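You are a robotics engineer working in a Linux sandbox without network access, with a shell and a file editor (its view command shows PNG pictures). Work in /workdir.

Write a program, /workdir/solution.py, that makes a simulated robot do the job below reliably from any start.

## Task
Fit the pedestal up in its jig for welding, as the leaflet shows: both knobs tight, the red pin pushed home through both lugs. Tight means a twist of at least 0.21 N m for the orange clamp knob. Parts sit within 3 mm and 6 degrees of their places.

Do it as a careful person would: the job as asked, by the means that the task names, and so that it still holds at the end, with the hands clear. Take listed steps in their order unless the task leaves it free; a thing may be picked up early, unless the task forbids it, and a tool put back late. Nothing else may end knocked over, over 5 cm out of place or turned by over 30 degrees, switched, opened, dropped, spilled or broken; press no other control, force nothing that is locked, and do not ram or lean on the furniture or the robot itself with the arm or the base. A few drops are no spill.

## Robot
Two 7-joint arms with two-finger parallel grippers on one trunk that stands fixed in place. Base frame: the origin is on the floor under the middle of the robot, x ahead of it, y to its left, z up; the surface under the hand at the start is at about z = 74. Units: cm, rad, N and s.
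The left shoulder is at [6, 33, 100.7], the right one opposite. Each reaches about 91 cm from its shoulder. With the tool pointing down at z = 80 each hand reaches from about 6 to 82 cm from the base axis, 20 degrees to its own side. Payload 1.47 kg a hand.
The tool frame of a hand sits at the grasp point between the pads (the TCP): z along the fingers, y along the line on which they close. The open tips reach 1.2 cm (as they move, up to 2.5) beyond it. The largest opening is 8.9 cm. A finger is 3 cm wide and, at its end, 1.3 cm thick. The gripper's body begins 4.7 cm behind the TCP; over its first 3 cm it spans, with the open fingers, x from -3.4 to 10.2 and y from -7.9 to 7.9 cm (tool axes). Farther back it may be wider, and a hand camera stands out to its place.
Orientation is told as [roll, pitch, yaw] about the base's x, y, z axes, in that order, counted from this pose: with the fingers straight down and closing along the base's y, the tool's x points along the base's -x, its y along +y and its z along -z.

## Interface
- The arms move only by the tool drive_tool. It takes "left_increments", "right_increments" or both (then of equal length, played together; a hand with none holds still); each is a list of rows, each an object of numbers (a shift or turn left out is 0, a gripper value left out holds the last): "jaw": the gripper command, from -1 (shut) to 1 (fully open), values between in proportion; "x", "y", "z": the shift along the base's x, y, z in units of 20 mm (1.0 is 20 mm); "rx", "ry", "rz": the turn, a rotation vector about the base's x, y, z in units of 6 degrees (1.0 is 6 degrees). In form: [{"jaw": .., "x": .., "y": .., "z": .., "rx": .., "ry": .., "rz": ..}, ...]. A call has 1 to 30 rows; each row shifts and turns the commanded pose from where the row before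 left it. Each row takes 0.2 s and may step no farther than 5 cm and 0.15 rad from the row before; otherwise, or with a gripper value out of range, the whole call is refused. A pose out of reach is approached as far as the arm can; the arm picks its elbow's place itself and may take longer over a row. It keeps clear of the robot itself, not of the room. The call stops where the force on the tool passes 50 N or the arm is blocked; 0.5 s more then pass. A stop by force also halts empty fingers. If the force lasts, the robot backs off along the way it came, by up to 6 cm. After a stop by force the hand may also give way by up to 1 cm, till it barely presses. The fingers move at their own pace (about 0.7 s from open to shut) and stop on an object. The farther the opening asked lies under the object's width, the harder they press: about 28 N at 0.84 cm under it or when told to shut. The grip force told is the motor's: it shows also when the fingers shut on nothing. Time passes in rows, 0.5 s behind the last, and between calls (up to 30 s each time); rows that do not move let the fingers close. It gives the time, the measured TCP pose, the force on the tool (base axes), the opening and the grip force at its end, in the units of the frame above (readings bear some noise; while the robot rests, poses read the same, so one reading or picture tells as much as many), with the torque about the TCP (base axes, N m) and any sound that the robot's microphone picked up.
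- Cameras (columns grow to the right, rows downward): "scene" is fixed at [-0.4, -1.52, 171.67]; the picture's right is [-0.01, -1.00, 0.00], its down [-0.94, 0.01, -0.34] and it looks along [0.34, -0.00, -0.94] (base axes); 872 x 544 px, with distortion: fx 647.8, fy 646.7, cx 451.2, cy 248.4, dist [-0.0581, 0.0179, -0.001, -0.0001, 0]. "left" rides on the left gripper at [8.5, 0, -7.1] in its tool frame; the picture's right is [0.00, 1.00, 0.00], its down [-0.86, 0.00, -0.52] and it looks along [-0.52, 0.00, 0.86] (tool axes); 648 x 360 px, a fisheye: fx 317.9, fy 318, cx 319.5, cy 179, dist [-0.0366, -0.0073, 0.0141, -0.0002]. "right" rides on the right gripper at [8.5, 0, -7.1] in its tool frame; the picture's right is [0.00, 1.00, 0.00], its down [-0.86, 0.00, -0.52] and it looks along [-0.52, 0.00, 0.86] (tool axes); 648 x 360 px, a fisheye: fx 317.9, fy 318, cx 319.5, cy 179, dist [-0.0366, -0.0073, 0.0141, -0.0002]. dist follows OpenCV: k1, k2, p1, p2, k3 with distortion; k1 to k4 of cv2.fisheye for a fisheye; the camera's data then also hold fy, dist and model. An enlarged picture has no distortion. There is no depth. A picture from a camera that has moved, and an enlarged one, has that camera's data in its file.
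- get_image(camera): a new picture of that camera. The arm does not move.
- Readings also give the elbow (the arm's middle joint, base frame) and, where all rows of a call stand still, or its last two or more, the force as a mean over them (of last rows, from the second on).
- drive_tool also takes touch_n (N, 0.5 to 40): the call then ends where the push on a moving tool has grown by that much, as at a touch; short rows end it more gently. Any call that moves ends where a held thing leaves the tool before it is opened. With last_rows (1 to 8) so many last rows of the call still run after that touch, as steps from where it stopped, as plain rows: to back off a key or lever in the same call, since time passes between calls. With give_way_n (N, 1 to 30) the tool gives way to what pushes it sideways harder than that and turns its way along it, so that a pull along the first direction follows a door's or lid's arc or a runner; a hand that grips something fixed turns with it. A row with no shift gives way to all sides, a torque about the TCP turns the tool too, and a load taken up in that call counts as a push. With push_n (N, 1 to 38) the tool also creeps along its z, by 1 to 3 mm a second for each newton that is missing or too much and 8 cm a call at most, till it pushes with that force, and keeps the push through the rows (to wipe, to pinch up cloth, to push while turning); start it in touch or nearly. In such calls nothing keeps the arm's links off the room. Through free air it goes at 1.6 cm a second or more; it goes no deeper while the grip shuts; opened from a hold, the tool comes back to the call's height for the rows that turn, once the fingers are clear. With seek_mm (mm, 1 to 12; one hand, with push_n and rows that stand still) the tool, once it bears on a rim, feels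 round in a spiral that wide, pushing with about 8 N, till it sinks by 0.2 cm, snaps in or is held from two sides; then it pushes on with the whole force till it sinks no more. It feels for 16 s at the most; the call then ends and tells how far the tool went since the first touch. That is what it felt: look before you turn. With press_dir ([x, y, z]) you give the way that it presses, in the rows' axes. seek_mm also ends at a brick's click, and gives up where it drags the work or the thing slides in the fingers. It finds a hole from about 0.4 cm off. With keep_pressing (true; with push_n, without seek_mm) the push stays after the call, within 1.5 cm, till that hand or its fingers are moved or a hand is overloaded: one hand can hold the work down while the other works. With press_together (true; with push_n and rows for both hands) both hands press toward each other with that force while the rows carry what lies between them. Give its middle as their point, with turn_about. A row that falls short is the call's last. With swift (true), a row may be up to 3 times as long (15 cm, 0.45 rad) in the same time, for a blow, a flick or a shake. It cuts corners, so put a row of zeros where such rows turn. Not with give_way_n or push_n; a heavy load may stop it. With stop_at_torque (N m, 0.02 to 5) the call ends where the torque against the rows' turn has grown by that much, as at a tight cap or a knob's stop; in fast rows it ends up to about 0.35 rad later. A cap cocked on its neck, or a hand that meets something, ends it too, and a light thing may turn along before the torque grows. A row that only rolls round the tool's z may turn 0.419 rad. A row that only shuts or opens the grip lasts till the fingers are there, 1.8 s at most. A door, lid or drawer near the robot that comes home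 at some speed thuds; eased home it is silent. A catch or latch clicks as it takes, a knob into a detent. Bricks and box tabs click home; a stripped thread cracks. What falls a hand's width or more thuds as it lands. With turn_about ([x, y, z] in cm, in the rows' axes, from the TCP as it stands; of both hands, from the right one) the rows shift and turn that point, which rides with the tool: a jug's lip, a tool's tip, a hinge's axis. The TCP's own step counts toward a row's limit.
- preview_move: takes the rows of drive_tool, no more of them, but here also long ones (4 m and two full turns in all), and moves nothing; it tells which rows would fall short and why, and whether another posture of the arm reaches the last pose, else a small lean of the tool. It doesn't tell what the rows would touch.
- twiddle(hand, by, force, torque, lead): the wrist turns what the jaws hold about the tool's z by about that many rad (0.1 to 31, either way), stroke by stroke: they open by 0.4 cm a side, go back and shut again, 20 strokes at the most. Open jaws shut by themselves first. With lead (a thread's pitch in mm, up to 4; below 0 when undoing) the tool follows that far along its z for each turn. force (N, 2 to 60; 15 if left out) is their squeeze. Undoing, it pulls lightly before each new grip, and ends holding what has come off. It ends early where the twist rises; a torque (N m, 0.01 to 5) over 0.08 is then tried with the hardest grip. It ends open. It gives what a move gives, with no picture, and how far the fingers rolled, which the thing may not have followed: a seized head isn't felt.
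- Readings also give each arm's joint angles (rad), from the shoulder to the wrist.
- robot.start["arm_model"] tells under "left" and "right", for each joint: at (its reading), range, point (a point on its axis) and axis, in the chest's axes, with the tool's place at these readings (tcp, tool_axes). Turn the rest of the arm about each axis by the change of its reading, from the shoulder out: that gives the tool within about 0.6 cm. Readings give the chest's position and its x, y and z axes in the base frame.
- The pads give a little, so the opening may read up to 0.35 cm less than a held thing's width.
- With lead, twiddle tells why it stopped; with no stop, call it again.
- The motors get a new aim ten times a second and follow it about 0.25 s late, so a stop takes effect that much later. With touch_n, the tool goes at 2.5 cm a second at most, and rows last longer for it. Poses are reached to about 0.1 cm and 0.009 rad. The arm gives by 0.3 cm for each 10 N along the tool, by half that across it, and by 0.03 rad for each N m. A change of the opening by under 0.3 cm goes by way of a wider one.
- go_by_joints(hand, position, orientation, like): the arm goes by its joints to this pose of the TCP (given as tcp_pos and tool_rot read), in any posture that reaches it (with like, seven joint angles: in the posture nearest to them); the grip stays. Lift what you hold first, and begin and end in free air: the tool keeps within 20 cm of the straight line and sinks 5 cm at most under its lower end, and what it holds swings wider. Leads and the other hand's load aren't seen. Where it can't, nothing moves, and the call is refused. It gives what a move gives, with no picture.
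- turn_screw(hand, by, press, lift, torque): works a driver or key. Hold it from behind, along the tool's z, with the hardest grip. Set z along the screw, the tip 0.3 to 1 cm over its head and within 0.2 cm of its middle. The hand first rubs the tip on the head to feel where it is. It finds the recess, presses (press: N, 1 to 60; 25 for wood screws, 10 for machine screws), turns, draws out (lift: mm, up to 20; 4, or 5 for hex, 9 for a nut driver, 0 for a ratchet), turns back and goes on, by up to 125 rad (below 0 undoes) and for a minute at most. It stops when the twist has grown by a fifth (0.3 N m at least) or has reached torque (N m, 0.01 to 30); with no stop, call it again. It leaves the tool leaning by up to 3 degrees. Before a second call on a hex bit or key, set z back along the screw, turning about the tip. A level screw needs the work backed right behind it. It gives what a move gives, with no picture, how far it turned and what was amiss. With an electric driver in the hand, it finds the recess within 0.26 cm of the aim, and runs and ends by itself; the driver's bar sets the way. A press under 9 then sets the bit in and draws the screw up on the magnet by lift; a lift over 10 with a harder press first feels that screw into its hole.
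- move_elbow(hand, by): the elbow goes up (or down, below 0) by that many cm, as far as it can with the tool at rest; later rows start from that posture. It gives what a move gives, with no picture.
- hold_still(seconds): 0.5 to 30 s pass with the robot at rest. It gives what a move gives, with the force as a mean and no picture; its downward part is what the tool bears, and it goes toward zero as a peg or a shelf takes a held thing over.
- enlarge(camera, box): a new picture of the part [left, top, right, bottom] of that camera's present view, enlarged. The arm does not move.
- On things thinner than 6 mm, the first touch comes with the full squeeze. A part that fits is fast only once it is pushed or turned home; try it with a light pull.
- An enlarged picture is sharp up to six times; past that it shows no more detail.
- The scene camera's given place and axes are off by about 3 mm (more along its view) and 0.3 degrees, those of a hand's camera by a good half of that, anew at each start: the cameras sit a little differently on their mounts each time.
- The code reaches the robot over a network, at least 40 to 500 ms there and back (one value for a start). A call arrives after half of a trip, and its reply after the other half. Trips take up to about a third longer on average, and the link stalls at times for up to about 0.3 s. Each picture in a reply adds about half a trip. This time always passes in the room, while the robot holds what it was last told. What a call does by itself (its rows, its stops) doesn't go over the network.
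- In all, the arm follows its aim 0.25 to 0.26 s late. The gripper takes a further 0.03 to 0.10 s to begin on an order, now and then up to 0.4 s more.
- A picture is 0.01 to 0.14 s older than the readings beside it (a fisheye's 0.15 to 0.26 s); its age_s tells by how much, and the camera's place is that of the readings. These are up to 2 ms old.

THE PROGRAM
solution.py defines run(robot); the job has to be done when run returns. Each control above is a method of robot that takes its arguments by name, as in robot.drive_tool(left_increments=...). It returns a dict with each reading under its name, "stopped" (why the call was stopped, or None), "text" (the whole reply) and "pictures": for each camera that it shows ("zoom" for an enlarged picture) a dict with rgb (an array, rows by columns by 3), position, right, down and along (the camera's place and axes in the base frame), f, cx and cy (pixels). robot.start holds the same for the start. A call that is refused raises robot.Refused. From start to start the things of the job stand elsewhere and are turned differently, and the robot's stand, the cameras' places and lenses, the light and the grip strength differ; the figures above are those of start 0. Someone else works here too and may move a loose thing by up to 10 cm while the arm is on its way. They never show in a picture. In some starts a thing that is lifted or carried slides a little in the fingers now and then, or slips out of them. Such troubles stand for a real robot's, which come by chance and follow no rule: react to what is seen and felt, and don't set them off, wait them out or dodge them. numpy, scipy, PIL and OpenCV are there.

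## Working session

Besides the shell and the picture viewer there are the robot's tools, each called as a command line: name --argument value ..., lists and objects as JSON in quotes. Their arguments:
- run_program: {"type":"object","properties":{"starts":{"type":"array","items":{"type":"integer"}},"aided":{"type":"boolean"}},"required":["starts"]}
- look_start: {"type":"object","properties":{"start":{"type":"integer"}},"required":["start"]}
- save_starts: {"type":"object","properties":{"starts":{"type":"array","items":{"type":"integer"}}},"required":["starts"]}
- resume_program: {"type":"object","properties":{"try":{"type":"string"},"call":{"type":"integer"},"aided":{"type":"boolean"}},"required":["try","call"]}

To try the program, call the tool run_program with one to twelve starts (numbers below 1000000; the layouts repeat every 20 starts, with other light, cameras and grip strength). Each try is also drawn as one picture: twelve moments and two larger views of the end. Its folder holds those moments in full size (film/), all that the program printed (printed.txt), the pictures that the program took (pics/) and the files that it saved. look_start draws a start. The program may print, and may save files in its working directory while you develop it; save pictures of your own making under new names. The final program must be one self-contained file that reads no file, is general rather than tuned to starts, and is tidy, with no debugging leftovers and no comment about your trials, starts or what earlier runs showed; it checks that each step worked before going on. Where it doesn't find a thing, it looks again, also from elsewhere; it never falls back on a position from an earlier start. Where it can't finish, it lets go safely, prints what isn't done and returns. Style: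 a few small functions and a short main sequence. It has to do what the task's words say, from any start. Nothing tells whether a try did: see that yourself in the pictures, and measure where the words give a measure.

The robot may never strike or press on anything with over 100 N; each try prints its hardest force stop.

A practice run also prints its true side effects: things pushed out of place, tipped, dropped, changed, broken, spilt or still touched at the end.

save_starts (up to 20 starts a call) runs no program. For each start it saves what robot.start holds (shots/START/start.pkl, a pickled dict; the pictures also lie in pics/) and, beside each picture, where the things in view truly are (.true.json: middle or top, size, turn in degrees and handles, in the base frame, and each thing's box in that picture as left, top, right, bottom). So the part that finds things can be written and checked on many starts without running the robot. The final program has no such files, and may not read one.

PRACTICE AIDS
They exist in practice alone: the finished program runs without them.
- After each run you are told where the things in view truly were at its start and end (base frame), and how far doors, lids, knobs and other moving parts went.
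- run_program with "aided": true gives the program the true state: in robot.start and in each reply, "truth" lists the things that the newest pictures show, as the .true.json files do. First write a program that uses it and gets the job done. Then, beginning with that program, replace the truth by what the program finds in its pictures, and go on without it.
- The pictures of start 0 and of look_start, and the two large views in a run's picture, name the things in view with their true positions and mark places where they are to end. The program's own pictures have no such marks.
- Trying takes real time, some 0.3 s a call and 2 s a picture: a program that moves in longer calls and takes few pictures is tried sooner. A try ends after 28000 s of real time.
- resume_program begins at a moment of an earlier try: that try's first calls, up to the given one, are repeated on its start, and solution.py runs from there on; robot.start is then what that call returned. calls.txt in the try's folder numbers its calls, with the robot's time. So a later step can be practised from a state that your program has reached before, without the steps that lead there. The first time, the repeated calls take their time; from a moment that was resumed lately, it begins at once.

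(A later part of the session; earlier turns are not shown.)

```bash
cd /workdir && cat src/50_search.py && cat t36.py
```

```text
# ---------------------------------------------------------------- finding things

CHART_RADIUS, CHART_SCALE, PATCH, DIRECTIONS = 32, 4, 32, 12
# The colours by which a thing is told, for its first prisms in their order.
COLOURS = {**dict.fromkeys(SHAPES, ["steel"]), **dict.fromkeys(("jig", "rack", "tray"), ["pale"]),
           "knob": ["orange"], "pin": ["red", "pale"]}
TWO_FOLD = ("jig", "foot plate", "top plate")
ATTITUDES = {"knob": UPRIGHT + LYING + [DOWN], "pin": LYING}
RACK_SLOTS = [*[("web", shift(x, 0, BASE_Z + TAB) @ STANDING) for x in (4.65, 16.65)],
              *[("rib", shift(x, 0, BASE_Z) @ ACROSS) for x in (-4.85, -9.85)],
              *[("lug", shift(x, 0, BASE_Z + TAB) @ ACROSS) for x in (-15.35, -20.35)]]
FOUND = 0.45


def windows(layers):
    """For each pixel, the patch round it."""
    padding = [(0, 0)] * (np.ndim(layers) - 2) + [(PATCH // 2, PATCH // 2)] * 2
    return np.lib.stride_tricks.sliding_window_view(np.pad(np.float32(layers), padding), (PATCH, PATCH), (-2, -1))


class Chart:
    """A picture as seen from above, with maps of its colours and of the edges that no known thing accounts for."""

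    def __init__(self, cell, view):
        self.view = view
        middle = view.on_level(np.array(view.rgb.shape[1::-1]) / 2, TABLE_Z)
        self.above, fine = (view.from_above(middle, CHART_RADIUS, k * CHART_SCALE) for k in (1, 2))
        for each in (view, fine):
            each.erase(cell.things)
        power, angle = cv2.cartToPolar(*cv2.split(fine.gradient))
        weight = power / (power + (2 * FAINT_EDGE) ** 2)
        self.busy = cv2.GaussianBlur(weight[::2, ::2] ** 3, (0, 0), 1.5 * CHART_SCALE)
        edges = [cv2.dilate(weight * (np.cos(angle - 2 * math.pi * k / DIRECTIONS) > 0.8), np.ones((3, 3)))[::2, ::2]
                 for k in range(DIRECTIONS)]
        edges = [cv2.GaussianBlur(edge, (0, 0), 0.7) - cv2.blur(edge, (13, 13)) for edge in edges]
        places = self.above.on_level(np.dstack(np.indices(self.busy.shape)[::-1]), TABLE_Z + 3)
        on_table = (places[..., :2] > cell.corner - 2).all(-1)
        self.colours = {name: mask & on_table for name, mask in self.above.colours().items()}
        self.windows = {name: windows(layer) for name, layer in {"edges": edges, **self.colours}.items()}

    def cells(self, points):
        """The rows and the columns in which the points show."""
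        return tuple(np.clip(self.above.project(points)[0].round().astype(int), 0, len(self.busy) - 1).T[::-1])

    def scores(self, kind, pose):
        """How well a thing matches at this pose, and moved by up to half a patch along rows and columns."""
        edges = SHAPES[kind].facing(transform(inverse(pose), self.above.eye()))
        edges = edges[::len(edges) // 100 + 1]
        points, _, _, normals = self.above.contour(pose, edges)
        layers = np.round(np.arctan2(*normals.T[::-1]) * DIRECTIONS / math.pi).astype(int) % DIRECTIONS
        scores = self.windows["edges"][(layers, *self.cells(points))].sum(0) / len(edges)
        for index, colour in enumerate(COLOURS[kind]):
            scores *= 0.2 + self.windows[colour][self.cells(transform(pose, SHAPES[kind].core(0.75, 4, index)))].mean(0)
        return scores

    def guesses(self, kind, poses):
        """For each patch that has the thing's colour, the best match of these poses moved level: (score, pose)."""
        def moved(pose, pixel):
            return frame(self.above.on_level(pixel, pose[2, 3]) - pose[:3, 3]) @ pose

        coloured = np.pad(self.colours[COLOURS[kind][0]], 6)
        for row, column in itertools.product(range(0, len(self.busy), PATCH), repeat=2):
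            if coloured[row:row + PATCH + 12, column:column + PATCH + 12].sum() >= 30:
                scores = np.array([self.scores(kind, moved(pose, np.add((column, row), PATCH // 2))) for pose in poses])
                best, down, right = np.unravel_index(scores.argmax(), scores.shape)
                yield scores.max(), moved(poses[best], (column + right, row + down))


def resting(kind, attitudes=UPRIGHT, headings=None, level=TABLE_Z):
    """The poses in which a thing rests on a level, in these attitudes, turned to these headings or to any."""
    shape = SHAPES[kind]
    if headings is None:
        headings = np.arange(0, math.pi if kind in TWO_FOLD else 2 * math.pi, min(0.8 / shape.radius, 0.2))
    return [shift(z=level - transform(attitude, [shape.low, shape.high])[:, 2].min()) @ turn(Z, heading) @ attitude
            for attitude in attitudes for heading in headings]


def colour_share(cell, thing, charts, index):
    """How much of what shows of one of the thing's prisms has its colour."""
    points, hits = transform(thing.pose, thing.shape.core(0.8, 8, index)), []
    for chart in charts:
        pixels = np.round(chart.above.project(points)[0]).astype(int)
        shown = chart.above.contains(pixels) & chart.view.contains(chart.view.project(points)[0])
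        for screen in chart.view.screens + cell.things:
            shown &= ~screen.hides(points, chart.view.eye())
        hits += list(chart.colours[COLOURS[thing.kind][index]][tuple(pixels[shown].T[::-1])])
    return sum(hits) / max(len(hits), 10)


def is_free(cell, thing):
    return not any(known.touches(transform(thing.pose, thing.shape.core(0.5)), -0.1) for known in cell.things)


def quality(cell, thing, charts):
    """How well the pictures bear the thing out: by its edges and its colour, unless known things hide or fill it."""
    views = [chart.view for chart in charts]
    shown = sum(len(view.contour(thing.pose, edges)[0]) for view, edges in sights(thing, views, cell.things))
    whole = sum(len(edges) for view, edges in sights(thing, views, ()) if view.contains(view.project(thing.middle())[0]))
    if not (whole and is_free(cell, thing) and (thing.middle()[:2] > cell.corner).all()):
        return 0
    colour = min(colour_share(cell, thing, charts, index) for index in range(len(COLOURS[thing.kind])))
    return support(thing, views, cell.things) * min(colour + 0.3, 1) * min(1.6 * shown / whole, 1)


def best_match(cell, charts, candidates, fixed=False):
    """Fits the first few candidates. The best one is taken for a thing on the table if it is good enough."""
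    matches = []
    for thing in candidates:
        if all(mismatch(known.alike(thing.pose), thing.pose) > 1.5 for score, known in matches if score > FOUND):
            fit(thing, [chart.view for chart in charts], 0.7, sliding(thing.pose) if fixed else ANY_POSE, cell.things)
            matches.append((quality(cell, thing, charts), thing))
        if len(matches) == 5:
            break
    score, thing = max(matches, key=lambda match: match[0], default=(0, None))
    note("find", thing and thing.kind, score, thing and thing.middle(), thing and thing.pose[2, :3], np.array([round(m[0], 2) for m in matches]))
    if score < FOUND - 0.1 * fixed:
        return None
    cell.things.append(thing)
    return thing


def find(cell, charts, kind, poses, fixed=False):
    """A new thing in one of these poses, moved level, or None. A loose thing may lie on others."""
    def lowest(pose, eye):
        ray = eye - pose[:3, 3]
        raised = (Thing(kind, frame(rise * ray / ray[2]) @ pose) for rise in np.arange(0, 0.1 if fixed else 2.6, 0.5))
        return next((thing for thing in raised if cell.is_clear(thing.points()[::3], -0.24)), None)

    guesses = [(score, pose, chart.view.eye()) for chart in charts for score, pose in chart.guesses(kind, poses)]
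    candidates = (lowest(pose, eye) for _, pose, eye in sorted(guesses, key=lambda guess: -guess[0]))
    return best_match(cell, charts, filter(None, candidates), fixed)


def any_attitude(kind):
    """Turns, about 15 degrees apart, for all the ways in which a part can lie."""
    spins, tilts = (ROUND[:1], 13) if SYMMETRIES[kind] is ROUND else (ROUND, 7)
    return [turn(Z, heading) @ turn(Y, tilt) @ spin for tilt in np.arange(tilts) * math.pi / 12 for spin in spins
            for heading in np.linspace(0, 2 * math.pi, 1 + int(21 * math.sin(tilt)), endpoint=False)]


def busy_places(cell, charts, near):
    """Places round near where all the charts show unexplained edges, the busiest first."""
    places = near + np.array(list(itertools.product(spread(1, 14), spread(1, 14), np.arange(0.5, 10))))
    business = np.prod([chart.busy[chart.cells(places)] + 0.01 for chart in charts], 0)
    for leaflet in cell.loose("leaflet"):
        business *= leaflet.shape.prisms[0].distance(transform(inverse(leaflet.pose), places)) > 2.5
    while True:
        place = places[business.argmax()]
        yield place
        business[np.linalg.norm(places - place, axis=1) < 4] = 0


def find_tumbled(cell, charts, kind, centre):
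    """A new part at any angle with its middle near the centre, or None. All the charts vote on each pose."""
    places = centre + np.array(list(itertools.product(spread(0.33, 9), repeat=3)))
    cells = [tuple(np.clip(np.subtract(chart.cells(places), chart.cells([centre])) + PATCH // 2, 0, PATCH - 1))
             for chart in charts]
    guesses = []
    for attitude in any_attitude(kind):
        pose = attitude @ frame(-SHAPES[kind].middle)
        votes = sum(chart.scores(kind, frame(centre) @ pose)[each] for chart, each in zip(charts, cells))
        guesses.append((votes.max(), Thing(kind, frame(places[votes.argmax()]) @ pose)))
    candidates = (thing for _, thing in sorted(guesses, key=lambda guess: -guess[0]))
    return best_match(cell, charts, (thing for thing in candidates if cell.is_clear(thing.points()[::3], -0.7) and is_free(cell, thing)))


def look_over_table(cell, x, heading):
    right, left = cell.arms
    stations = [(left, 24, 0.2), (left, 4, 0.2), (right, -18, 0.2), (right, -42, 0.4)]
    views = [go_and_look(cell, arm, (x, y, TABLE_Z), 27, heading if slant < 0.3 else -QUARTER, slant, 46.0)
             for arm, y, slant in stations]
    keep(cell, "survey", None, views)
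    return views


def search_round(cell, kind, near):
    """Looks from four sides for a loose part, at a place and on the table round it."""
    arm, ground = cell.arms[int(near[1] > cell.jig.pose[1, 3] + 12)], np.r_[near[:2], TABLE_Z]
    arm.set_opening(OPEN)
    views = [go_and_look(cell, arm, ground + 2 * Z, 17, heading, 0.5, 34.0) for heading in (-2.4, -0.8, 0.8, 2.4)]
    keep(cell, "search", None, views)
    charts = [Chart(cell, view) for view in views]
    places = itertools.islice(busy_places(cell, charts, ground), 4)
    found = (find_tumbled(cell, charts, kind, place) for place in [next(places), near, *places])
    return next(filter(None, found), None) or find(cell, charts, kind, resting(kind, ATTITUDES.get(kind, UPRIGHT)))


def search(cell, kind, near=None):
    """Looks for a loose part: round a place first, then over the whole table from two sides."""
    part = near is not None and search_round(cell, kind, near)
    for x, heading in ((40, math.pi), (46, 0)):
        if not part:
            charts = [Chart(cell, view) for view in look_over_table(cell, x, heading)]
            part = find(cell, charts, kind, resting(kind, ATTITUDES.get(kind, UPRIGHT)))
    if not part:
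        raise Trouble(f"the {kind} is nowhere to be seen")
    return part


def table_map(cell, views):
    """A grid of places on the table's level, and where the pictures show wood and where only something unknown."""
    grid = np.dstack(np.meshgrid(np.arange(10, 80, 0.5), np.arange(-80, 65, 0.5), [TABLE_Z], indexing="ij"))
    points = grid.reshape(-1, 3)
    wood, seen = np.zeros((2, len(points)), bool)
    for view in views:
        pixels = view.project(points)[0]
        shown = view.contains(pixels)
        for thing in view.screens + cell.things:
            shown[shown] = ~thing.hides(points[shown], view.eye())
        wood[shown] |= view.colours()["wood"][tuple(pixels[shown].astype(int).T[::-1])]
        seen |= shown
    return grid, *(cv2.morphologyEx(mask.reshape(grid.shape[:2]).astype(np.uint8), cv2.MORPH_OPEN, np.ones((7, 7))) > 0
                   for mask in (wood, seen & ~wood))


def mark_table(cell, views):
    """Finds the table's front right corner. Beyond its right end there may be a wall."""
    grid, wood, _ = table_map(cell, views)
    cell.corner = np.percentile(grid[wood][:, :2], 0.3, axis=0)
    cell.things.append(wall(cell.corner[1]))


def mark_clutter(cell, views):
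    """Takes whatever else stands on the table beside the workplace for a box as high as it is wide."""
    grid, _, unknown = table_map(cell, views)
    unknown &= (grid[..., :2] > cell.corner + 2).all(-1) & (np.abs(grid[..., 1] - cell.jig.pose[1, 3]) > 38)
    count, labels = cv2.connectedComponents(unknown.astype(np.uint8))
    for label in range(1, count):
        low, high = grid[labels == label].min(0), grid[labels == label].max(0)
        height = min(1.3 * (high - low)[:2].min(), 14)
        cell.things.append(Thing("clutter", np.eye(4), Shape(block(low, high + height * Z))))
        note("clutter", low, high)


def find_leaflet(cell):
    """The leaflet is a sloping sheet behind the jig that is brighter than what lies round it."""
    behind = cell.jig.pose[:3, 3] * (1, 1, 0) + (25, 0, TABLE_Z)
    view = go_and_look(cell, cell.arms[0], behind + (7, 0, 10), 45, 0.2, 0.8, 52.0)
    brightness = np.log(cv2.blur(view.rgb[..., 2].astype(np.float32), (3, 3)) + 30)
    corners, slope = rectangle(np.linalg.norm(LEAFLET_TOP), 42), unit(np.r_[LEAFLET_TOP, 0])
    rim = np.linspace(corners, np.roll(corners, 1, 0), 14)[1:-1].reshape(-1, 2)
    outward = np.sign(rim) * np.isclose(np.abs(rim), corners[0])
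    pairs = [(rim + side * outward + (corners[0, 0], 0)) @ [slope, Z] for side in (-0.5, 0.5)]
    places = behind + np.array(list(itertools.product(spread(0.5, 30), spread(0.5, 40), [0])))
    matches = []
    for pose in (turn(Z, heading) @ STANDING for heading in spread(0.025, 16)):
        pixels = [view.project(places[:, None] + transform(pose, points))[0].astype(np.float32) for points in pairs]
        inner, outer = (cv2.remap(brightness, each, None, cv2.INTER_LINEAR, borderMode=cv2.BORDER_REPLICATE) for each in pixels)
        scores = np.clip(inner - outer, -0.2, 0.2).mean(1)
        matches.append((scores.max(), frame(places[scores.argmax()]) @ pose))
    leaflet = Thing("leaflet", max(matches, key=lambda match: match[0])[1])
    cell.things.append(leaflet)
    note("leaflet", max(m[0] for m in matches), leaflet.middle(), math.degrees(math.atan2(*leaflet.pose[1::-1, 0])) - 90)
    keep(cell, "leaflet", leaflet, [view])


def calibrate_cameras(cell):
    stations = [(-0.8, 0.9, 36), (-1.57, 0.3, 18), (-2.4, 0.3, 38), (2.2, 0.45, 18), (0.9, 0.3, 28)]
    views = [go_and_look(cell, arm, cell.jig.pose[:3, 3], 13, arm.side * heading, slant, distance)
             for arm in cell.arms for heading, slant, distance in stations]
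    fit(cell.jig, views, 0.4, sliding(cell.jig.pose), cell.things)
    for reach in (0.5, 0.2):
        calibrate(cell.jig, views, [arm.mount for arm in cell.arms], reach)
    note("jig", cell.jig.pose[:3, 3], support(cell.jig, views, cell.things), *[offset(np.eye(4), arm.mount) for arm in cell.arms])
    keep(cell, "jig", cell.jig, views)


def find_jig(cell):
    """Finds the jig, with its x to the left, and what may stand in the arms' way. Returns the pictures."""
    for x, heading in ((44, -QUARTER), (40, math.pi)):
        cell.things = [wall(cell.corner[1])]
        views = look_over_table(cell, x, heading)
        cell.things.clear()
        mark_table(cell, views)
        charts = [Chart(cell, view) for view in views]
        cell.jig = find(cell, charts, "jig", resting("jig"), fixed=True)
        if cell.jig:
            find_leaflet(cell)
            mark_clutter(cell, views)
            return views
    raise Trouble("the jig is nowhere to be seen")


def fill_rack(cell, rack, views):
    """Stands the parts in the rack, which way round it agrees best with the pictures."""
    options = []
    for flip in FLIPS[::2]:
        parts = [Thing(kind, rack.pose @ flip @ slot) for kind, slot in RACK_SLOTS]
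        turned = Thing("rack", rack.pose @ flip)
        fit(turned, views, 0.3, sliding(rack.pose), parts)
        parts = [Thing(kind, turned.pose @ slot) for kind, slot in RACK_SLOTS]
        options.append((sum(support(part, views, parts + [turned]) for part in parts), turned.pose, parts))
    note("rack", [option[0] for option in options])
    _, rack.pose, parts = max(options, key=lambda option: option[0])
    cell.things += parts


def find_parts(cell, views):
    """Finds the stands, which are square with the jig, and the parts. What is missed is searched for later."""
    charts = [Chart(cell, view) for view in views]
    square = math.atan2(*cell.jig.pose[1::-1, 0]) + QUARTER * np.arange(4)
    rack = find(cell, charts, "rack", resting("rack", headings=square), fixed=True)
    if rack:
        fill_rack(cell, rack, views)
    find(cell, charts, "tray", resting("tray", headings=square), fixed=True)
    for kind in ("foot plate", "top plate", "knob", "knob"):
        find(cell, charts, kind, resting(kind, headings=[0] if kind == "knob" else None))
    pin = find(cell, charts, "pin", resting("pin", LYING, level=TABLE_Z + 1.2))
    if pin and pin.middle()[2] > TABLE_Z + 1.55:
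        foot = np.r_[transform(pin.pose, -3.2 * Z)[:2], TABLE_Z]
        cell.things.append(Thing("pin rest", frame(foot) @ turn(Z, math.atan2(*-pin.pose[1::-1, 2]))))


def survey(cell):
    for arm in cell.arms[::-1]:
        park(cell, arm)
    views = find_jig(cell)
    calibrate_cameras(cell)
    find_parts(cell, views)
    keep(cell, "found", None, views)


import off,sys
from off import *
off.note=lambda *a: print(*a)
p,V,T,d=kept('runs/030_start35/k082*'); cell=fake_cell(T); cell.corner=cell.jig.pose[:2,3]-(17,44.7)
it=iter(V); off.go_and_look=lambda *a: next(it); Arm.set_opening=lambda *a:None
part=Thing('top plate',shift(37.3,-3.2,87)@turn(Z,QUARTER)); cell.things.append(part); find_again(cell,part)
```

```bash
cd /workdir && cat src/20_vision.py src/30_arm.py
```

```text
# ---------------------------------------------------------------- fitting shapes to pictures

def camera_pose(picture):
    return frame(picture["position"], np.array([picture[k] for k in ("right", "down", "along")]).T)


class View:
    """An undistorted picture. mount is the camera's correction, shared by all its pictures."""

    def __init__(self, picture, mount, screens=()):
        self.rgb, self.mount, self.screens = picture["rgb"], mount, list(screens)
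        self.given = camera_pose(picture)
        self.focal, self.centre = picture["f"], np.array([picture["cx"], picture["cy"]])
        image = cv2.GaussianBlur(np.log(self.rgb.astype(np.float32) + 30), (0, 0), 0.7)
        gx, gy = (cv2.Scharr(image, cv2.CV_32F, *order, scale=1 / 32) for order in ((1, 0), (0, 1)))
        self.gradient = np.dstack([(gx * gx - gy * gy).mean(2), (2 * gx * gy).mean(2)])

    def pose(self):
        return self.given @ self.mount

    def eye(self):
        return self.pose()[:3, 3]

    def project(self, points):
        local = transform(inverse(self.pose()), points)
        depth = np.maximum(local[..., 2], 0.1)
        return local[..., :2] / depth[..., None] * self.focal + self.centre, depth

    def ray(self, pixels):
        flat = (np.asarray(pixels) - self.centre) / self.focal
        return unit(np.concatenate([flat, np.ones_like(flat[..., :1])], -1) @ self.pose()[:3, :3].T)

    def on_level(self, pixels, z):
        rays = self.ray(pixels)
        return self.eye() + rays * (z - self.eye()[2]) / np.minimum(rays[..., 2:], -0.05)

    def from_above(self, point, radius, scale):
        """The picture as this eye would see it looking straight down, with scale pixels to the cm at the point."""
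        eye, size = self.eye(), round(2 * radius * scale)
        centre = size / 2 + scale * (eye - point)[:2] * (1, -1)
        columns, rows = np.meshgrid(*(np.arange(size) - centre[:, None]) / scale)
        pixels = self.project(np.dstack([eye[0] + columns, eye[1] - rows, np.full_like(rows, point[2])]))[0]
        rgb = cv2.remap(self.rgb, pixels.astype(np.float32), None, cv2.INTER_LINEAR)
        return View(dict(rgb=rgb, position=eye, right=X, down=-Y, along=-Z, f=scale * (eye - point)[2],
                         cx=centre[0], cy=centre[1]), np.eye(4))

    def colours(self):
        """A mask for each colour, judged against the wood of the table to take out the camera's cast."""
        red, green, blue = np.log(cv2.blur(self.rgb.astype(np.float32), (3, 3)) + 8).transpose(2, 0, 1)
        warmth, lit = red - blue, red > 3.5
        warmth += 0.42 - np.median(np.r_[warmth[lit & (warmth > 0.22) & (warmth < 0.7)], [0.42] * 1000])
        return {"steel": lit & (warmth < 0.04), "pale": lit & (warmth < 0.24), "wood": lit & (abs(warmth - 0.48) < 0.21),
                "orange": (warmth > 0.9) & (red - green < 0.66 * warmth),
                "red": (warmth > 0.6) & (red - green > 0.66 * warmth)}

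    def contains(self, pixels, border=3):
        return ((pixels > border) & (pixels < np.array(self.rgb.shape[1::-1]) - 1 - border)).all(-1)

    def contour(self, pose, edges):
        """The edge points in this picture: place, pixel, depth and normal in the picture."""
        points = transform(pose, edges[:, :3])
        pixels, depth = self.project(points)
        along = self.project(points + 0.01 * edges[:, 3:6] @ pose[:3, :3].T)[0] - pixels
        used = self.contains(pixels) & (np.linalg.norm(along, axis=1) > 0.002 * self.focal / depth)
        return points[used], pixels[used], depth[used], unit(along[used])[:, ::-1] * (1, -1)

    def planes(self, pixels, normals):
        """The normals of the planes through the eye and these edges of the picture."""
        return np.c_[normals, -((pixels - self.centre) * normals).sum(1) / self.focal] @ self.pose()[:3, :3].T

    def erase(self, things):
        """Wipes out the edges that these things account for."""
        known = np.zeros_like(self.gradient)
        for thing in things:
            _, pixels, depth, normals = self.contour(thing.pose, thing.outline(self.eye(), things))
            for pixel, size, (nx, ny) in zip(pixels.round().astype(int), 0.2 * self.focal / depth, normals):
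                cv2.circle(known, pixel.tolist(), round(size), (nx * nx - ny * ny, 2 * nx * ny), -1)
        self.gradient[(unit(self.gradient) * known).sum(-1) > 0.85] = 0

    def peaks(self, pixels, normals, steps):
        """Looks for edges at these steps along each normal: their weight and strength at all but the outer steps,
        and by what share of a step each is off."""
        places = pixels[:, None] + normals[:, None] * steps[..., None]
        field = cv2.remap(self.gradient, places.astype(np.float32), None, cv2.INTER_LINEAR)
        nx, ny = normals.T[..., None]
        strength = np.sqrt(np.maximum(field[..., 0] * (nx * nx - ny * ny) + field[..., 1] * 2 * nx * ny, 0))
        before, here, after = strength[:, :-2], strength[:, 1:-1], strength[:, 2:]
        weight = ((here > before) & (here >= after)) * here ** 2 / (here ** 2 + FAINT_EDGE ** 2)
        return weight, here, (after - before) / (2 * np.abs(2 * here - before - after) + 1e-9)

    def match(self, pose, edges, reach):
        """For each edge point: its place, the normal of the plane through eye and edge, the gap (cm) to the
        likeliest edge in the picture, that edge's weight, and the size of a pixel there."""
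        points, pixels, depth, normals = self.contour(pose, edges)
        if not len(points):
            return points, points, depth, depth, depth
        size = depth / self.focal
        spread = np.hypot(reach / size, 0.7)
        step = max(0.5, np.median(spread) / 25)
        steps = np.arange(-1, 1.001, 1 / math.ceil(2.5 * spread.max() / step)) * 2.5 * spread.max()
        weight, strength, off = self.peaks(pixels, normals, steps[None])
        likelihood = weight * strength ** 0.25 * np.exp(-0.5 * (steps[1:-1] / spread[:, None]) ** 2)
        best = np.arange(len(points)), np.argmax(likelihood, 1)
        gap = steps[1:-1][best[1]] + (steps[1] - steps[0]) * np.clip(off[best], -0.5, 0.5)
        return points, self.planes(pixels, normals), gap * size, weight[best], size


FAINT_EDGE, TRIBES, SWARM = 0.015, 6, 500
ANY_POSE = (3, 3, 3, 0.4, 0.4, 0.4)


def sliding(pose):
    """The freedom of a thing that rests level."""
    vertical = np.abs(pose[2, :3]) > 0.7
    return np.r_[np.where(vertical, 0.005, 3), np.where(vertical, 0.2, 1e-4)]


def narrowing(reach):
    return [max(reach * 0.7 ** k, 0.03) for k in range(3 + math.ceil(math.log(0.03 / reach, 0.7)))]


def sights(thing, views, screens):
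    """Each view with the thing's edges that it shows."""
    return [(view, thing.outline(view.eye(), view.screens + list(screens))) for view in views]


def leverage(pose, points, planes):
    """How far a step of the pose moves each point across its plane."""
    normals = planes @ pose[:3, :3]
    return np.c_[normals, np.cross(transform(inverse(pose), points), normals)]


def edge_equations(pose, view, edges, reach):
    """Weighted linear equations for the thing's and for the camera's step, and the gaps that they should close."""
    points, planes, gaps, weight, size = view.match(pose, edges, reach)
    weight = np.sqrt(weight / (1 + (gaps / np.hypot(0.7 * reach, 0.4 * size)) ** 2) ** 2) / np.hypot(0.1, 2 * size)
    of_thing, of_camera = (leverage(moved, points, planes) * weight[:, None] for moved in (pose, view.pose()))
    return of_thing, -of_camera, gaps * weight


def snap(pose, seen, reach, expected, freedom):
    """The nearest pose that lies on the pictures' edges, held to the expected one with these standard deviations."""
    prior = np.diag(1 / np.asarray(freedom, float))
    for scale in narrowing(reach):
        rows, _, gaps = map(np.concatenate, zip(*[edge_equations(pose, *sight, scale) for sight in seen]))
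        rows, gaps = np.vstack([rows, prior]), np.r_[gaps, prior @ offset(pose, expected)]
        pose = pose @ twist(np.linalg.solve(rows.T @ rows, rows.T @ gaps))
    return pose


def agreement(pose, seen):
    """The share of the edges in sight that the pictures confirm."""
    _, _, gaps, weight, size = map(np.concatenate, zip(*[view.match(pose, edges, 0.03) for view, edges in seen]))
    return (weight * np.exp(-0.5 * (gaps / np.hypot(0.04, 0.7 * size)) ** 2)).sum() / max(len(gaps), 40)


def support(thing, views, screens=()):
    return agreement(thing.pose, sights(thing, views, screens))


def swarm(thing, seen, scatter):
    """Likely poses of the thing: random steps from its pose are bred toward the pictures' edges, seen ever sharper."""
    pivot, gaps, levers, weights = thing.pose @ frame(thing.shape.middle), np.arange(-2.5, 2.51, 0.025), [], []
    for view, edges in seen:
        points, pixels, depth, normals = view.contour(thing.pose, edges[::len(edges) * len(seen) // 250 + 1])
        if len(points):
            levers.append(leverage(pivot, points, view.planes(pixels, normals)) / 0.025)
            weights.append(view.peaks(pixels, normals, gaps * view.focal / depth[:, None])[0])
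    if not levers:
        return [thing.pose]
    levers, weights = np.vstack(levers).astype(np.float32), np.vstack(weights).astype(np.float32)
    random, starts = np.random.default_rng(0), np.arange(len(weights)) * weights.shape[1]
    steps = random.normal(size=(TRIBES, SWARM, 6)) * scatter * 0.7 + random.normal(size=(TRIBES, 1, 6)) * scatter * 0.5
    for blur in np.geomspace(max(scatter[:3].max() / 3, 0.08), 0.04, 14):
        kernel = np.exp(-0.5 * (gaps[70:-70] / blur) ** 2)[None]
        blurred = np.minimum(cv2.filter2D(weights, -1, kernel), 1).ravel()
        cells = np.clip((steps.astype(np.float32) @ levers.T + len(gaps) / 2 - 0.5).astype(int), 0, len(gaps) - 3)
        ranks = np.argsort(-blurred[cells + starts].mean(-1))[:, :SWARM // 10]
        best = np.take_along_axis(steps, ranks[..., None], 1)
        mixes = random.normal(size=(TRIBES, SWARM, SWARM // 10)) / math.sqrt(SWARM // 10)
        steps = np.tile(best, (1, 10, 1)) + 0.6 * mixes @ (best - best.mean(1, keepdims=True))
        steps[:, :SWARM // 10] = best
    return [pivot @ twist(step) @ frame(-thing.shape.middle) for step in best[:, 0]]


def fit(thing, views, reach, freedom=ANY_POSE, screens=()):
    """Moves the thing onto the edges that lie within about reach. Returns its support."""
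    expected, sizes = thing.pose, (thing.shape.high - thing.shape.low) ** 2
    scatter = np.minimum(reach * np.r_[1, 1, 1, 2 / np.sqrt(sizes.sum() - sizes)], freedom)
    for share in (1, 0.6):
        seen = sights(thing, views, screens)
        poses = [snap(pose, seen, 0.07, expected, freedom) for pose in [thing.pose] + swarm(thing, seen, share * scatter)]
        thing.pose = max(poses, key=lambda pose: agreement(pose, seen))
    return support(thing, views, screens)


def calibrate(thing, views, mounts, reach):
    """Refines the cameras' mounts together with the pose of a thing that stands on the table.

    The thing is fitted to each picture by itself, and the mounts are corrected so that these fits agree.
    """
    deviations = np.concatenate([sliding(thing.pose)] + [[0.2] * 3 + [0.004] * 3] * len(mounts))
    matrix = np.diag(1 / deviations ** 2)
    vector = matrix @ np.concatenate([np.zeros(6)] + [offset(mount, np.eye(4)) for mount in mounts])
    for view in views:
        own = Thing(thing.kind, thing.pose)
        fit(own, [view], reach, np.repeat((reach, reach / 40), 3))
        of_thing, of_camera, gaps = edge_equations(own.pose, *sights(own, [view], ())[0], 0.03)
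        rows = np.hstack([of_thing] + [of_camera * (mount is view.mount) for mount in mounts])
        matrix, vector = matrix + rows.T @ rows, vector + rows.T @ (gaps + of_thing @ offset(thing.pose, own.pose))
    for pose, step in zip([thing.pose] + mounts, np.linalg.solve(matrix, vector).reshape(-1, 6)):
        pose[:] = pose @ twist(step)


# ---------------------------------------------------------------- the arms

OPEN, FINGER = 8.9, 3.0
BENT = np.array([0, 0, 0, QUARTER, 0, 0, 0])
# Balls that cover the right arm's links in the posture BENT: joints before it, place from the shoulder, radius.
LINKS = np.array([(2, 0, 0, 0, 6.2), (2, -1, 5.5, 3, 5.8), (2, -2, 5.5, 12, 5.8), (2, -1, 0, 14, 6), (3, 0, 0, 21, 5.5),
                  (3, 5.3, 1.5, 29.3, 5.5), (4, 5.3, -6.3, 29.3, 5.2), (4, 10, -6.3, 34, 5.2), (4, 15, -5, 37, 5.5),
                  (4, 16, 0, 37, 5.2), (5, 23, 0, 37, 5), (5, 28, -3, 37, 5), (5, 34, -5, 37, 5), (5, 39.5, -5, 37, 5),
                  (6, 39.5, 1, 37, 5), (6, 39.5, 0, 44.6, 5.2)])


def tip_reach(width):
    """How far the fingertips stand beyond the TCP at this opening."""
    return float(np.interp(width, (0, 2, 4, 5.8, 7, OPEN), (2.46, 2.54, 2.40, 2.15, 1.89, 1.22)))


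@functools.lru_cache(None)
def gripper(width):
    """The gripper's shape in the tool frame, points on it, and the room that each point needs.

    The fingers are taken a little thicker than they are, and a little shorter: the tips may brush the ground.
    """
    tip, inner = tip_reach(width), width / 2
    steps = [(0.9, 0.25, 0.1), (1.45, 3.7, 0.25), (2.3, 5.0, 3.7), (3.5, tip + 4.7, 5.0)]
    fingers = [block((-1.6, min(s * inner, s * (inner + thick)), tip - top),
                     (1.6, max(s * inner, s * (inner + thick)), tip - bottom))
               for thick, top, bottom in steps for s in BOTH]
    knuckles = [block((-0.9, -7.9, -10), (0.9, 7.9, -4.5)), block((-0.9, -9.2, -8.5), (0.9, 9.2, -6.3))]
    body = [block((-3.4, -4.8, -12), (3.4, 4.8, -5.3)), block((-6, -4.5, -24), (6, 4.5, -10)),
            block((6, -1.8, -13), (10.6, 1.8, -5.3))]
    groups = ((fingers, 0.6, 0.05), (knuckles, 1.2, 0.5), (body, 2.0, 1.0))
    skins = [(surface(prism, spacing), room) for prisms, spacing, room in groups for prism in prisms]
    return (Shape(*fingers, *knuckles, *body), np.vstack([points for points, _ in skins]),
            np.concatenate([np.full(len(points), room) for points, room in skins]))


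def line(start, goal, step):
    """Poses from start to goal, at most step apart."""
    way = offset(start, goal)
    count = max(1, math.ceil(max(np.linalg.norm(way[:3]) / step, np.linalg.norm(way[3:]) / min(0.12, step / 12))))
    return [start @ twist(way * k / count) for k in range(1, count + 1)]


class Arm:
    """An arm with its gripper and camera. All arms share one dict of the latest readings.

    The tool lands with some scatter about its command; aim is the pose about which it lands at present.
    """

    def __init__(self, robot, readings, hand):
        self.robot, self.readings, self.hand = robot, readings, hand
        self.side = 1 if hand == "left" else -1
        model, chest = readings["arm_model"][hand], frame(readings["chest position"], np.array(readings["chest axes"]).T)
        self.zero, (self.lowest, self.highest) = np.array(model["at"]), np.array(model["range"]).T
        self.pivots, self.axes = transform(chest, model["point"]), unit(np.array(model["axis"]) @ chest[:3, :3].T)
        self.zero_pose = chest @ frame(model["tcp"], np.array(model["tool_axes"]).T)
        self.rests = np.linalg.inv(self.chain(BENT))[LINKS[:, 0].astype(int) - 1]
        self.lens = readings["pictures"][hand]
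        self.camera, self.mount = inverse(self.pose) @ camera_pose(self.lens), np.eye(4)
        self.aim, self.load, self.grip, self.origin = self.pose, None, None, None

    @property
    def pose(self):
        return tool_pose(self.readings[self.hand + "_tcp_pos"], self.readings[self.hand + "_tool_rot"])

    @property
    def width(self):
        return self.readings[self.hand + "_width"]

    @property
    def joints(self):
        return np.array(self.readings[self.hand + "_joint angles"])

    def body(self):
        return Thing("gripper", self.pose, gripper(round(self.width, 1))[0])

    def chain(self, joints):
        """For each link, the motion that takes it from the model's posture to these angles."""
        turns = [rotation(axis * angle) for axis, angle in zip(self.axes, joints - self.zero)]
        motions = [frame(pivot - turned @ pivot, turned) for pivot, turned in zip(self.pivots, turns)]
        return np.array(list(itertools.accumulate(motions, np.matmul)))

    def tool_at(self, joints):
        return self.chain(joints)[-1] @ self.zero_pose

    def links(self, joints):
        """The middles of the balls that cover the links."""
        places = np.c_[self.pivots[0] + LINKS[:, 1:4] * (1, -self.side, 1), np.ones(len(LINKS))]
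        return (self.chain(joints)[LINKS[:, 0].astype(int) - 1] @ self.rests @ places[..., None])[:, :3, 0]

    def touches(self, points, room):
        gaps = np.linalg.norm(points[:, None] - self.links(self.joints), axis=-1) - LINKS[:, 4]
        return (gaps.min(1) < room).any() or self.body().touches(points, room)

    def solve(self, pose, seed):
        """Joint angles near the seed, with its third one kept, that reach the pose within their ranges; or None."""
        joints, free = np.array(seed, float), [0, 1, 3, 4, 5, 6]
        for _ in range(25):
            motions = self.chain(joints)
            tool, axes = motions[-1] @ self.zero_pose, (motions[:, :3, :3] @ self.axes[..., None])[..., 0]
            error = np.r_[(pose - tool)[:3, 3] / 30, rotation_vector(pose[:3, :3] @ tool[:3, :3].T)]
            if np.linalg.norm(error) < 0.003:
                joints[6] = math.remainder(joints[6], 2 * math.pi)
                return joints if (joints > self.lowest).all() and (joints < self.highest).all() else None
            pivots = (motions[:, :3, :3] @ self.pivots[..., None])[..., 0] + motions[:, :3, 3]
            jacobian = np.c_[np.cross(axes, tool[:3, 3] - pivots) / 30, axes].T[:, free]
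            step = jacobian.T @ np.linalg.solve(jacobian @ jacobian.T + 0.001 * np.eye(6), error)
            joints[free] += step * min(1, 0.7 / np.abs(step).max())
        return None

    def call(self, control, **arguments):
        reply = getattr(self.robot, control)(**arguments)
        self.readings.update(reply)
        return reply

    def settle(self, goal, stopped):
        """Brings the aim up to date after a move, and checks that the load is still there."""
        if stopped:
            way = unit((goal - self.aim)[:3, 3])
            self.aim = frame(way * (way @ (self.pose - self.aim)[:3, 3])) @ self.aim
        else:
            self.aim = goal @ twist(0.35 * offset(goal, self.pose))
        note("drive", self.hand, offset(self.aim, self.pose), stopped and stopped[:90], self.readings.get("sound") or "")
        if mismatch(self.aim, self.pose) > 0.6:
            self.aim = self.pose
        self.check_load()
        return stopped

    def swing(self, goal, joints):
        """Goes to the goal by the joints. Returns why the arm was stopped, or None."""
        reply = self.call("go_by_joints", hand=self.hand, position=goal[:3, 3].tolist(),
                          orientation=tool_angles(goal), like=joints.tolist())
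        return self.settle(goal, reply["stopped"])

    def drive(self, poses, **options):
        """Drives through the poses. Returns why the arm was stopped, or None."""
        steps = [np.r_[(b - a)[:3, 3] / 2, rotation_vector(b[:3, :3] @ a[:3, :3].T) / math.radians(6)]
                 for a, b in zip([self.aim] + poses, poses)]
        rows, stopped = [dict(zip(("x", "y", "z", "rx", "ry", "rz"), step.tolist())) for step in steps], None
        while rows and not stopped:
            stopped = self.call("drive_tool", **{self.hand + "_increments": rows[:30]}, **options)["stopped"]
            rows = rows[30:]
        return self.settle(poses[-1], stopped)

    def move(self, goal, step=2.0, **options):
        return self.drive(line(self.aim, goal, step), **options)

    def set_opening(self, width):
        self.call("drive_tool", **{self.hand + "_increments": [{"jaw": min(2 * width / OPEN - 1, 1.0)}]})

    def mean_force(self):
        return np.array(self.call("hold_still", seconds=1.0)[self.hand + "_mean force"])

    def check_load(self):
        if self.load:
            self.load.pose = self.pose @ inverse(self.grip.pose)
            if self.width < max(self.grip.width - 0.6, self.grip.width / 2):
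                part, self.load = self.load, None
                raise Lost(part, f"the {part.kind} slipped out of the fingers")

    def look(self, point, radius, screens=()):
        """An enlarged picture of what lies within radius of the point."""
        self.call("hold_still", seconds=0.5)
        self.check_load()
        local = transform(inverse(self.pose @ self.camera), point)
        middle = unit(local[:2]) * angle_between(local, Z) * self.lens["f"] + (self.lens["cx"], self.lens["cy"])
        half = max(math.atan(radius / np.linalg.norm(local)) * self.lens["f"], 54)
        box = np.clip([middle - half, middle + half], 0, self.lens["rgb"].shape[1::-1]).astype(int)
        if (box[1] - box[0]).min() < 20:
            raise Trouble("the place to look at is outside the picture")
        picture = self.call("enlarge", camera=self.hand, box=box.ravel().tolist())["pictures"]["zoom"]
        return View(picture, self.mount, screens)
```

```bash
cd /workdir && cat src/40_cell.py src/60_grips.py
```

```text
# ---------------------------------------------------------------- moving about the cell

SWIVELS = (0, 0.35, -0.35, 0.7, -0.7)
CARRY_Z = TABLE_Z + 4.2


def wall(y):
    return Thing("wall", shift(y=y), Shape(block((-100, -50, 0), (200, 0, 200))))


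class Cell:
    """The arms and all that is known to be on the table. corner is the table's front right corner, once seen."""

    def __init__(self, robot):
        readings = dict(robot.start)
        self.arms = [Arm(robot, readings, hand) for hand in ("right", "left")]
        self.things, self.jig = [], None
        self.corner = self.arms[0].pivots[0, :2] - (0, 14)

    def other(self, arm):
        return self.arms[arm is self.arms[0]]

    def fitted(self):
        return [thing for thing in self.things if thing.place is not None]

    def loose(self, kind):
        return [thing for thing in self.things if thing.kind == kind and thing.place is None]

    def is_clear(self, points, room, ignore=None):
        return (points[:, 2] - room > TABLE_Z).all() and \
            not any(thing.touches(points, room) for thing in self.things if thing is not ignore)

    def hand_is_clear(self, pose, width, ignore=None, least=0.0, slack=0.0):
        _, points, room = gripper(round(width, 1))
        return self.is_clear(transform(pose, points), np.maximum(room, least) - slack, ignore)

    def postures(self, arm, pose):
        """Joint angles that reach the pose at ease with the links clear of the room, the highest elbow first."""
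        joints = np.array([0, 0, 0, 1.9, 0, 1.2, 0])
        for swivel in SWIVELS:
            joints = arm.solve(pose, np.r_[joints[:2], swivel, joints[3:]])
            if joints is None:
                return
            at_ease = np.minimum(joints - arm.lowest, arm.highest - joints).min() > 0.2 and joints[3] > 0.55
            if at_ease and self.is_clear(arm.links(joints), LINKS[:, 4] + 1.5):
                yield joints

    def posture(self, arm, pose):
        return next(self.postures(arm, pose), None)

    def look(self, arm, point, radius):
        view = arm.look(point, radius)
        view.screens = [each.body() for each in self.arms]
        return view


def passes(cell, arm, pose):
    """Whether the hand and its load have room at this pose on their way."""
    if arm.load:
        points = transform(pose @ inverse(arm.grip.pose), arm.load.shape.edges[::2, :3])
        if points[:, 2].min() < CARRY_Z or not cell.is_clear(points, 1.0, arm.load):
            return False
    return cell.hand_is_clear(pose, arm.width, arm.load, 1.0)


def arm_passes(cell, arm, joints, apart=2.5):
    """Whether the links keep clear of the room, and the arm with its hand clear of the other arm."""
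    links, hand = arm.links(joints), transform(arm.tool_at(joints), gripper(round(arm.width, 1))[1][::3])
    room = apart + np.r_[LINKS[:, 4], np.zeros(len(hand))]
    return cell.is_clear(links, LINKS[:, 4] + 0.5) and not cell.other(arm).touches(np.vstack([links, hand]), room)


def sweep(arm, first, last):
    """The postures on the way from first to last, so close that the hand moves about 1.5 cm between them."""
    length = mismatch(arm.tool_at(first), arm.tool_at(last)) + 10 * np.abs(last - first).max()
    return np.linspace(first, last, 2 + int(length / 2))[1:]


def route(cell, arm, goal):
    """The lowest free way straight up, across by the joints and straight down to the goal, or None.

    It is given by the two poses at the top and the joint angles for the second one.
    """
    heights = min(arm.aim[2, 3], goal[2, 3]) + np.array([0, 1.5, 3, 5, 7, 10, 14, 20, 28])
    arrivals = [joints for joints in cell.postures(arm, goal) if arm_passes(cell, arm, joints, 4.5)]
    for arrival, height in itertools.product(arrivals, heights):
        start, end = (shift(z=max(height - pose[2, 3], 0)) @ pose for pose in (arm.aim, goal))
        first, last = arm.solve(start, arm.joints), arm.solve(end, arrival)
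        if first is not None and last is not None:
            across = sweep(arm, first, last)
            if all(arm_passes(cell, arm, joints) for joints in across[::-2]) \
                    and all(passes(cell, arm, arm.tool_at(joints)) for joints in [first, *across]):
                return start, end, last
    return None


def try_travel(cell, arm, goal, other_busy=False):
    """Takes the tool to the goal, after parking the other arm if that is in the way. False if there is no way."""
    other, way = cell.other(arm), route(cell, arm, goal)
    if not way and not (other_busy or other.load) and mismatch(other.pose, parking(cell, other)) > 1:
        park(cell, other)
        way = route(cell, arm, goal)
    if not way:
        note("no route", arm.hand, goal[:3, 3])
        return False
    start, end, joints = way
    try:
        stopped = (mismatch(arm.aim, start) > 0.1 and arm.move(start, 1.0 if arm.load else 2.0)) or arm.swing(end, joints) \
            or (mismatch(end, goal) > 0.1 and arm.move(goal))
    except arm.robot.Refused:
        note("refused", arm.hand, goal[:3, 3], joints)
        return False
    note("travel", arm.hand, goal[:3, 3], arm.joints, round(end[2, 3], 1))
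    if stopped or mismatch(arm.pose, goal) > 1:
        note(arm.readings["text"])
        raise Trouble(f"the {arm.hand} arm did not arrive")
    return True


def travel(cell, arm, goal):
    if not try_travel(cell, arm, goal):
        raise Trouble(f"the {arm.hand} arm finds no free way")


def parking(cell, arm):
    return tool_pose((42, 38 if arm.hand == "left" else cell.corner[1] + 14, 114), (0, 0, math.pi))


def park(cell, arm):
    return try_travel(cell, arm, parking(cell, arm), other_busy=True)


def viewpoint(arm, point, heading, slant, distance):
    """The tool pose from which the camera sees the point along this heading, slant from the vertical."""
    off_axis = np.clip(slant, 0.25, 0.5)
    target = arm.camera[:3, 3] + distance * np.array([-math.sin(off_axis), 0, math.cos(off_axis)])
    return tool_pose(point, (0, off_axis - slant, heading)) @ frame(-target)


def go_to_view(cell, arm, point, heading, slant, distance, other_busy=False):
    """Goes to the free viewpoint whose heading is nearest to the one asked for."""
    for change in sorted(np.arange(-3.0, 3.1, 0.25), key=abs):
        pose = viewpoint(arm, point, heading + change, slant, distance)
        if cell.posture(arm, pose) is not None and passes(cell, arm, pose) \
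                and (mismatch(arm.pose, pose) < 1 or try_travel(cell, arm, pose, other_busy)):
            return
    raise Trouble(f"the {arm.hand} camera has no view of the place")


def go_and_look(cell, arm, point, radius, heading, slant=0.5, distance=26.0):
    go_to_view(cell, arm, point, heading, slant, distance)
    return cell.look(arm, point, radius)


# ---------------------------------------------------------------- choosing a grip

Grip = namedtuple("Grip", "pose width cost")
Grasp = namedtuple("Grasp", "arm grip tool")
GAP = 0.9
APPROACH = 5.0
# How far beyond a sheet's middle the fingertips may come when they take it by the edges, and at what cost.
EDGE_DEPTHS = ((-0.55, 0), (-0.37, 0.2), (-0.24, 0.4), (-0.12, 0.8), (-0.02, 1.4))


def grip_at(tips, approach, closing, width, cost=0.0, lean=0.0, roll=0.0):
    """The grip whose fingertips, shut, both reach as deep as tips; all in the part's frame."""
    axes = np.c_[np.cross(closing, approach), closing, approach]
    pose = frame(tips, axes) @ turn(Y, lean) @ turn(X, roll) @ shift(z=abs(roll) * width / 2 - tip_reach(width))
    return Grip(pose, width, cost + 3 * abs(lean) + 8 * abs(roll))


def spread(step, count):
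    return [k * step for k in range(-count, count + 1)]


@functools.lru_cache(None)
def grips(kind):
    """The grips with which a part can be put into its place."""
    if kind in ("foot plate", "top plate"):
        return [grip_at((x, 0, z), -Z, Y, 5.8, 0.3 * abs(x) + cost, lean, roll)
                for x in spread(1.0, 5 if kind == "foot plate" else 3) for lean in spread(0.1, 2)
                for roll in spread(0.07, 5) for z, cost in EDGE_DEPTHS]
    if kind == "knob":
        return [grip_at((0, 0, z), -Z, Y, 3.15, cost) for z, cost in ((1.0, 0), (1.7, 0.5), (2.2, 1))]
    if kind == "pin":
        return [grip_at((x, 0, z), X, Y, 2.35, z - x) for x in (1.1, 0.6) for z in (2.0, 2.4)]
    if kind == "rib":
        return [grip_at((0, 2.4, 0), -Y, X, 5.8)]
    if kind == "web":
        return [grip_at((x, 2.8, 0), -Y, Z, 0.5, abs(x)) for x in spread(3.4, 1)]
    return [grip_at((0, 1.6, 0), -Y, Z, 0.6)]


@functools.lru_cache(None)
def lifting_grips(kind):
    """The grips for a part that has fallen: across its edges, or on its faces from anywhere round its rim."""
    if kind == "knob":
        return [grip_at((0, 0, 1.3), Z, Y, 2.0)] + [grip_at((0.8, 0, -0.2), X, s * Y, 2.0, 0, lean)
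                                                    for s in BOTH for lean in spread(0.25, 1)]
    if kind == "pin":
        return [grip_at((0.65, 0, z), X, s * Y, 1.58, 0, lean) for z in (-1.9, -3.5) for s in BOTH for lean in spread(0.4, 2)]
    holds = {"web": [(0, 2.5, Y, 6.1), (3.7, 2.5, Y, 5.0), (-3.7, 2.5, Y, 5.0)], "rib": [(0, 2.5, Y, 5.0), (0, 0.6, X, 5.8)],
             "lug": [(0, 0.35, X, 4.32), (0, 1.82, Y, 4.75)]}
    across = [grip_at((x, y, z), -Z, s * closing, width, cost + 0.1 * abs(x) + 2 * (width == 4.75), lean, roll)
              for x, y, closing, width in holds.get(kind, ()) for s in BOTH for lean in spread(0.1, 2)
              for roll in spread(0.1, 3) for z, cost in EDGE_DEPTHS]
    shape = SHAPES[kind]
    size = shape.high - shape.low
    return across + [grip_at(shape.middle - way * (min(size[:2] / 2 / (abs(way[:2]) + 1e-6)) - 1.8), way, Z, size[2], 0.5)
                     for way in (heading[:3, 0] for heading in ROUND[::2])]


def grip_is_clear(cell, part, tool, width, slack=0.0):
    """Whether the fingers can come in along their axis and shut."""
    opened = [(tool @ shift(z=-back), width + GAP) for back in (0, 1, 2.5, APPROACH)]
    return all(cell.hand_is_clear(pose, opening, part, slack=slack) for pose, opening in [(tool, width)] + opened)


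def seating(cell, arm, part, grip, seat, slack=0.0):
    """Of the part's alike poses in its seat, the one that suits the arm best with this grip, or None."""
    options = []
    for pose in (seat @ symmetry for symmetry in SYMMETRIES[part.kind]):
        tool = pose @ grip.pose
        joints = cell.posture(arm, tool) if tool[2, 2] < -0.85 else None
        if joints is not None:
            options.append((abs(joints[6]) + 40 * (1 + tool[2, 2]), pose))
    for _, pose in sorted(options, key=lambda option: option[0]):
        if grip_is_clear(cell, part, pose @ grip.pose, grip.width, slack):
            return pose
    return None


def reachable(cell, part, choices, arms, favoured):
    """The grasps of the part where it lies with any of these grips, the best first."""
    options = []
    for grip, symmetry, aside in itertools.product(choices, SYMMETRIES[part.kind], spread(0.27, 1)):
        tool = part.pose @ symmetry @ grip.pose @ shift(y=aside)
        for arm in arms if tool[2, 2] < -0.7 else ():
            awkward = 8 * (1 + tool[2, 2]) - 0.15 * tool[:3, 0] @ arm.aim[:3, 0] + 2 * (arm.hand != favoured)
            options.append((grip.cost + 3 * abs(aside) + awkward, Grasp(arm, grip, tool)))
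    for _, (arm, grip, tool) in sorted(options, key=lambda option: option[0]):
        if grip_is_clear(cell, part, tool, grip.width) \
                and all(cell.posture(arm, tool @ shift(z=-back)) is not None for back in (0, APPROACH)):
            yield Grasp(arm, grip, tool)


def grasps(cell, part, seat, arms):
    """The grasps with which the part can be taken straight to its seat."""
    return (grasp for grasp in reachable(cell, part, grips(part.kind), arms, "right")
            if seating(cell, grasp.arm, part, grasp.grip, seat) is not None)


def lifts(cell, part, arms):
    return reachable(cell, part, lifting_grips(part.kind), arms, "left")


def go_over(cell, part, options):
    """Brings a hand over the first of the grasps that it can get to."""
    for grasp in itertools.islice(options, 30):
        if try_travel(cell, grasp.arm, grasp.tool @ shift(z=-APPROACH)):
            return grasp
    raise Trouble(f"there is no way to grasp the {part.kind}")
```

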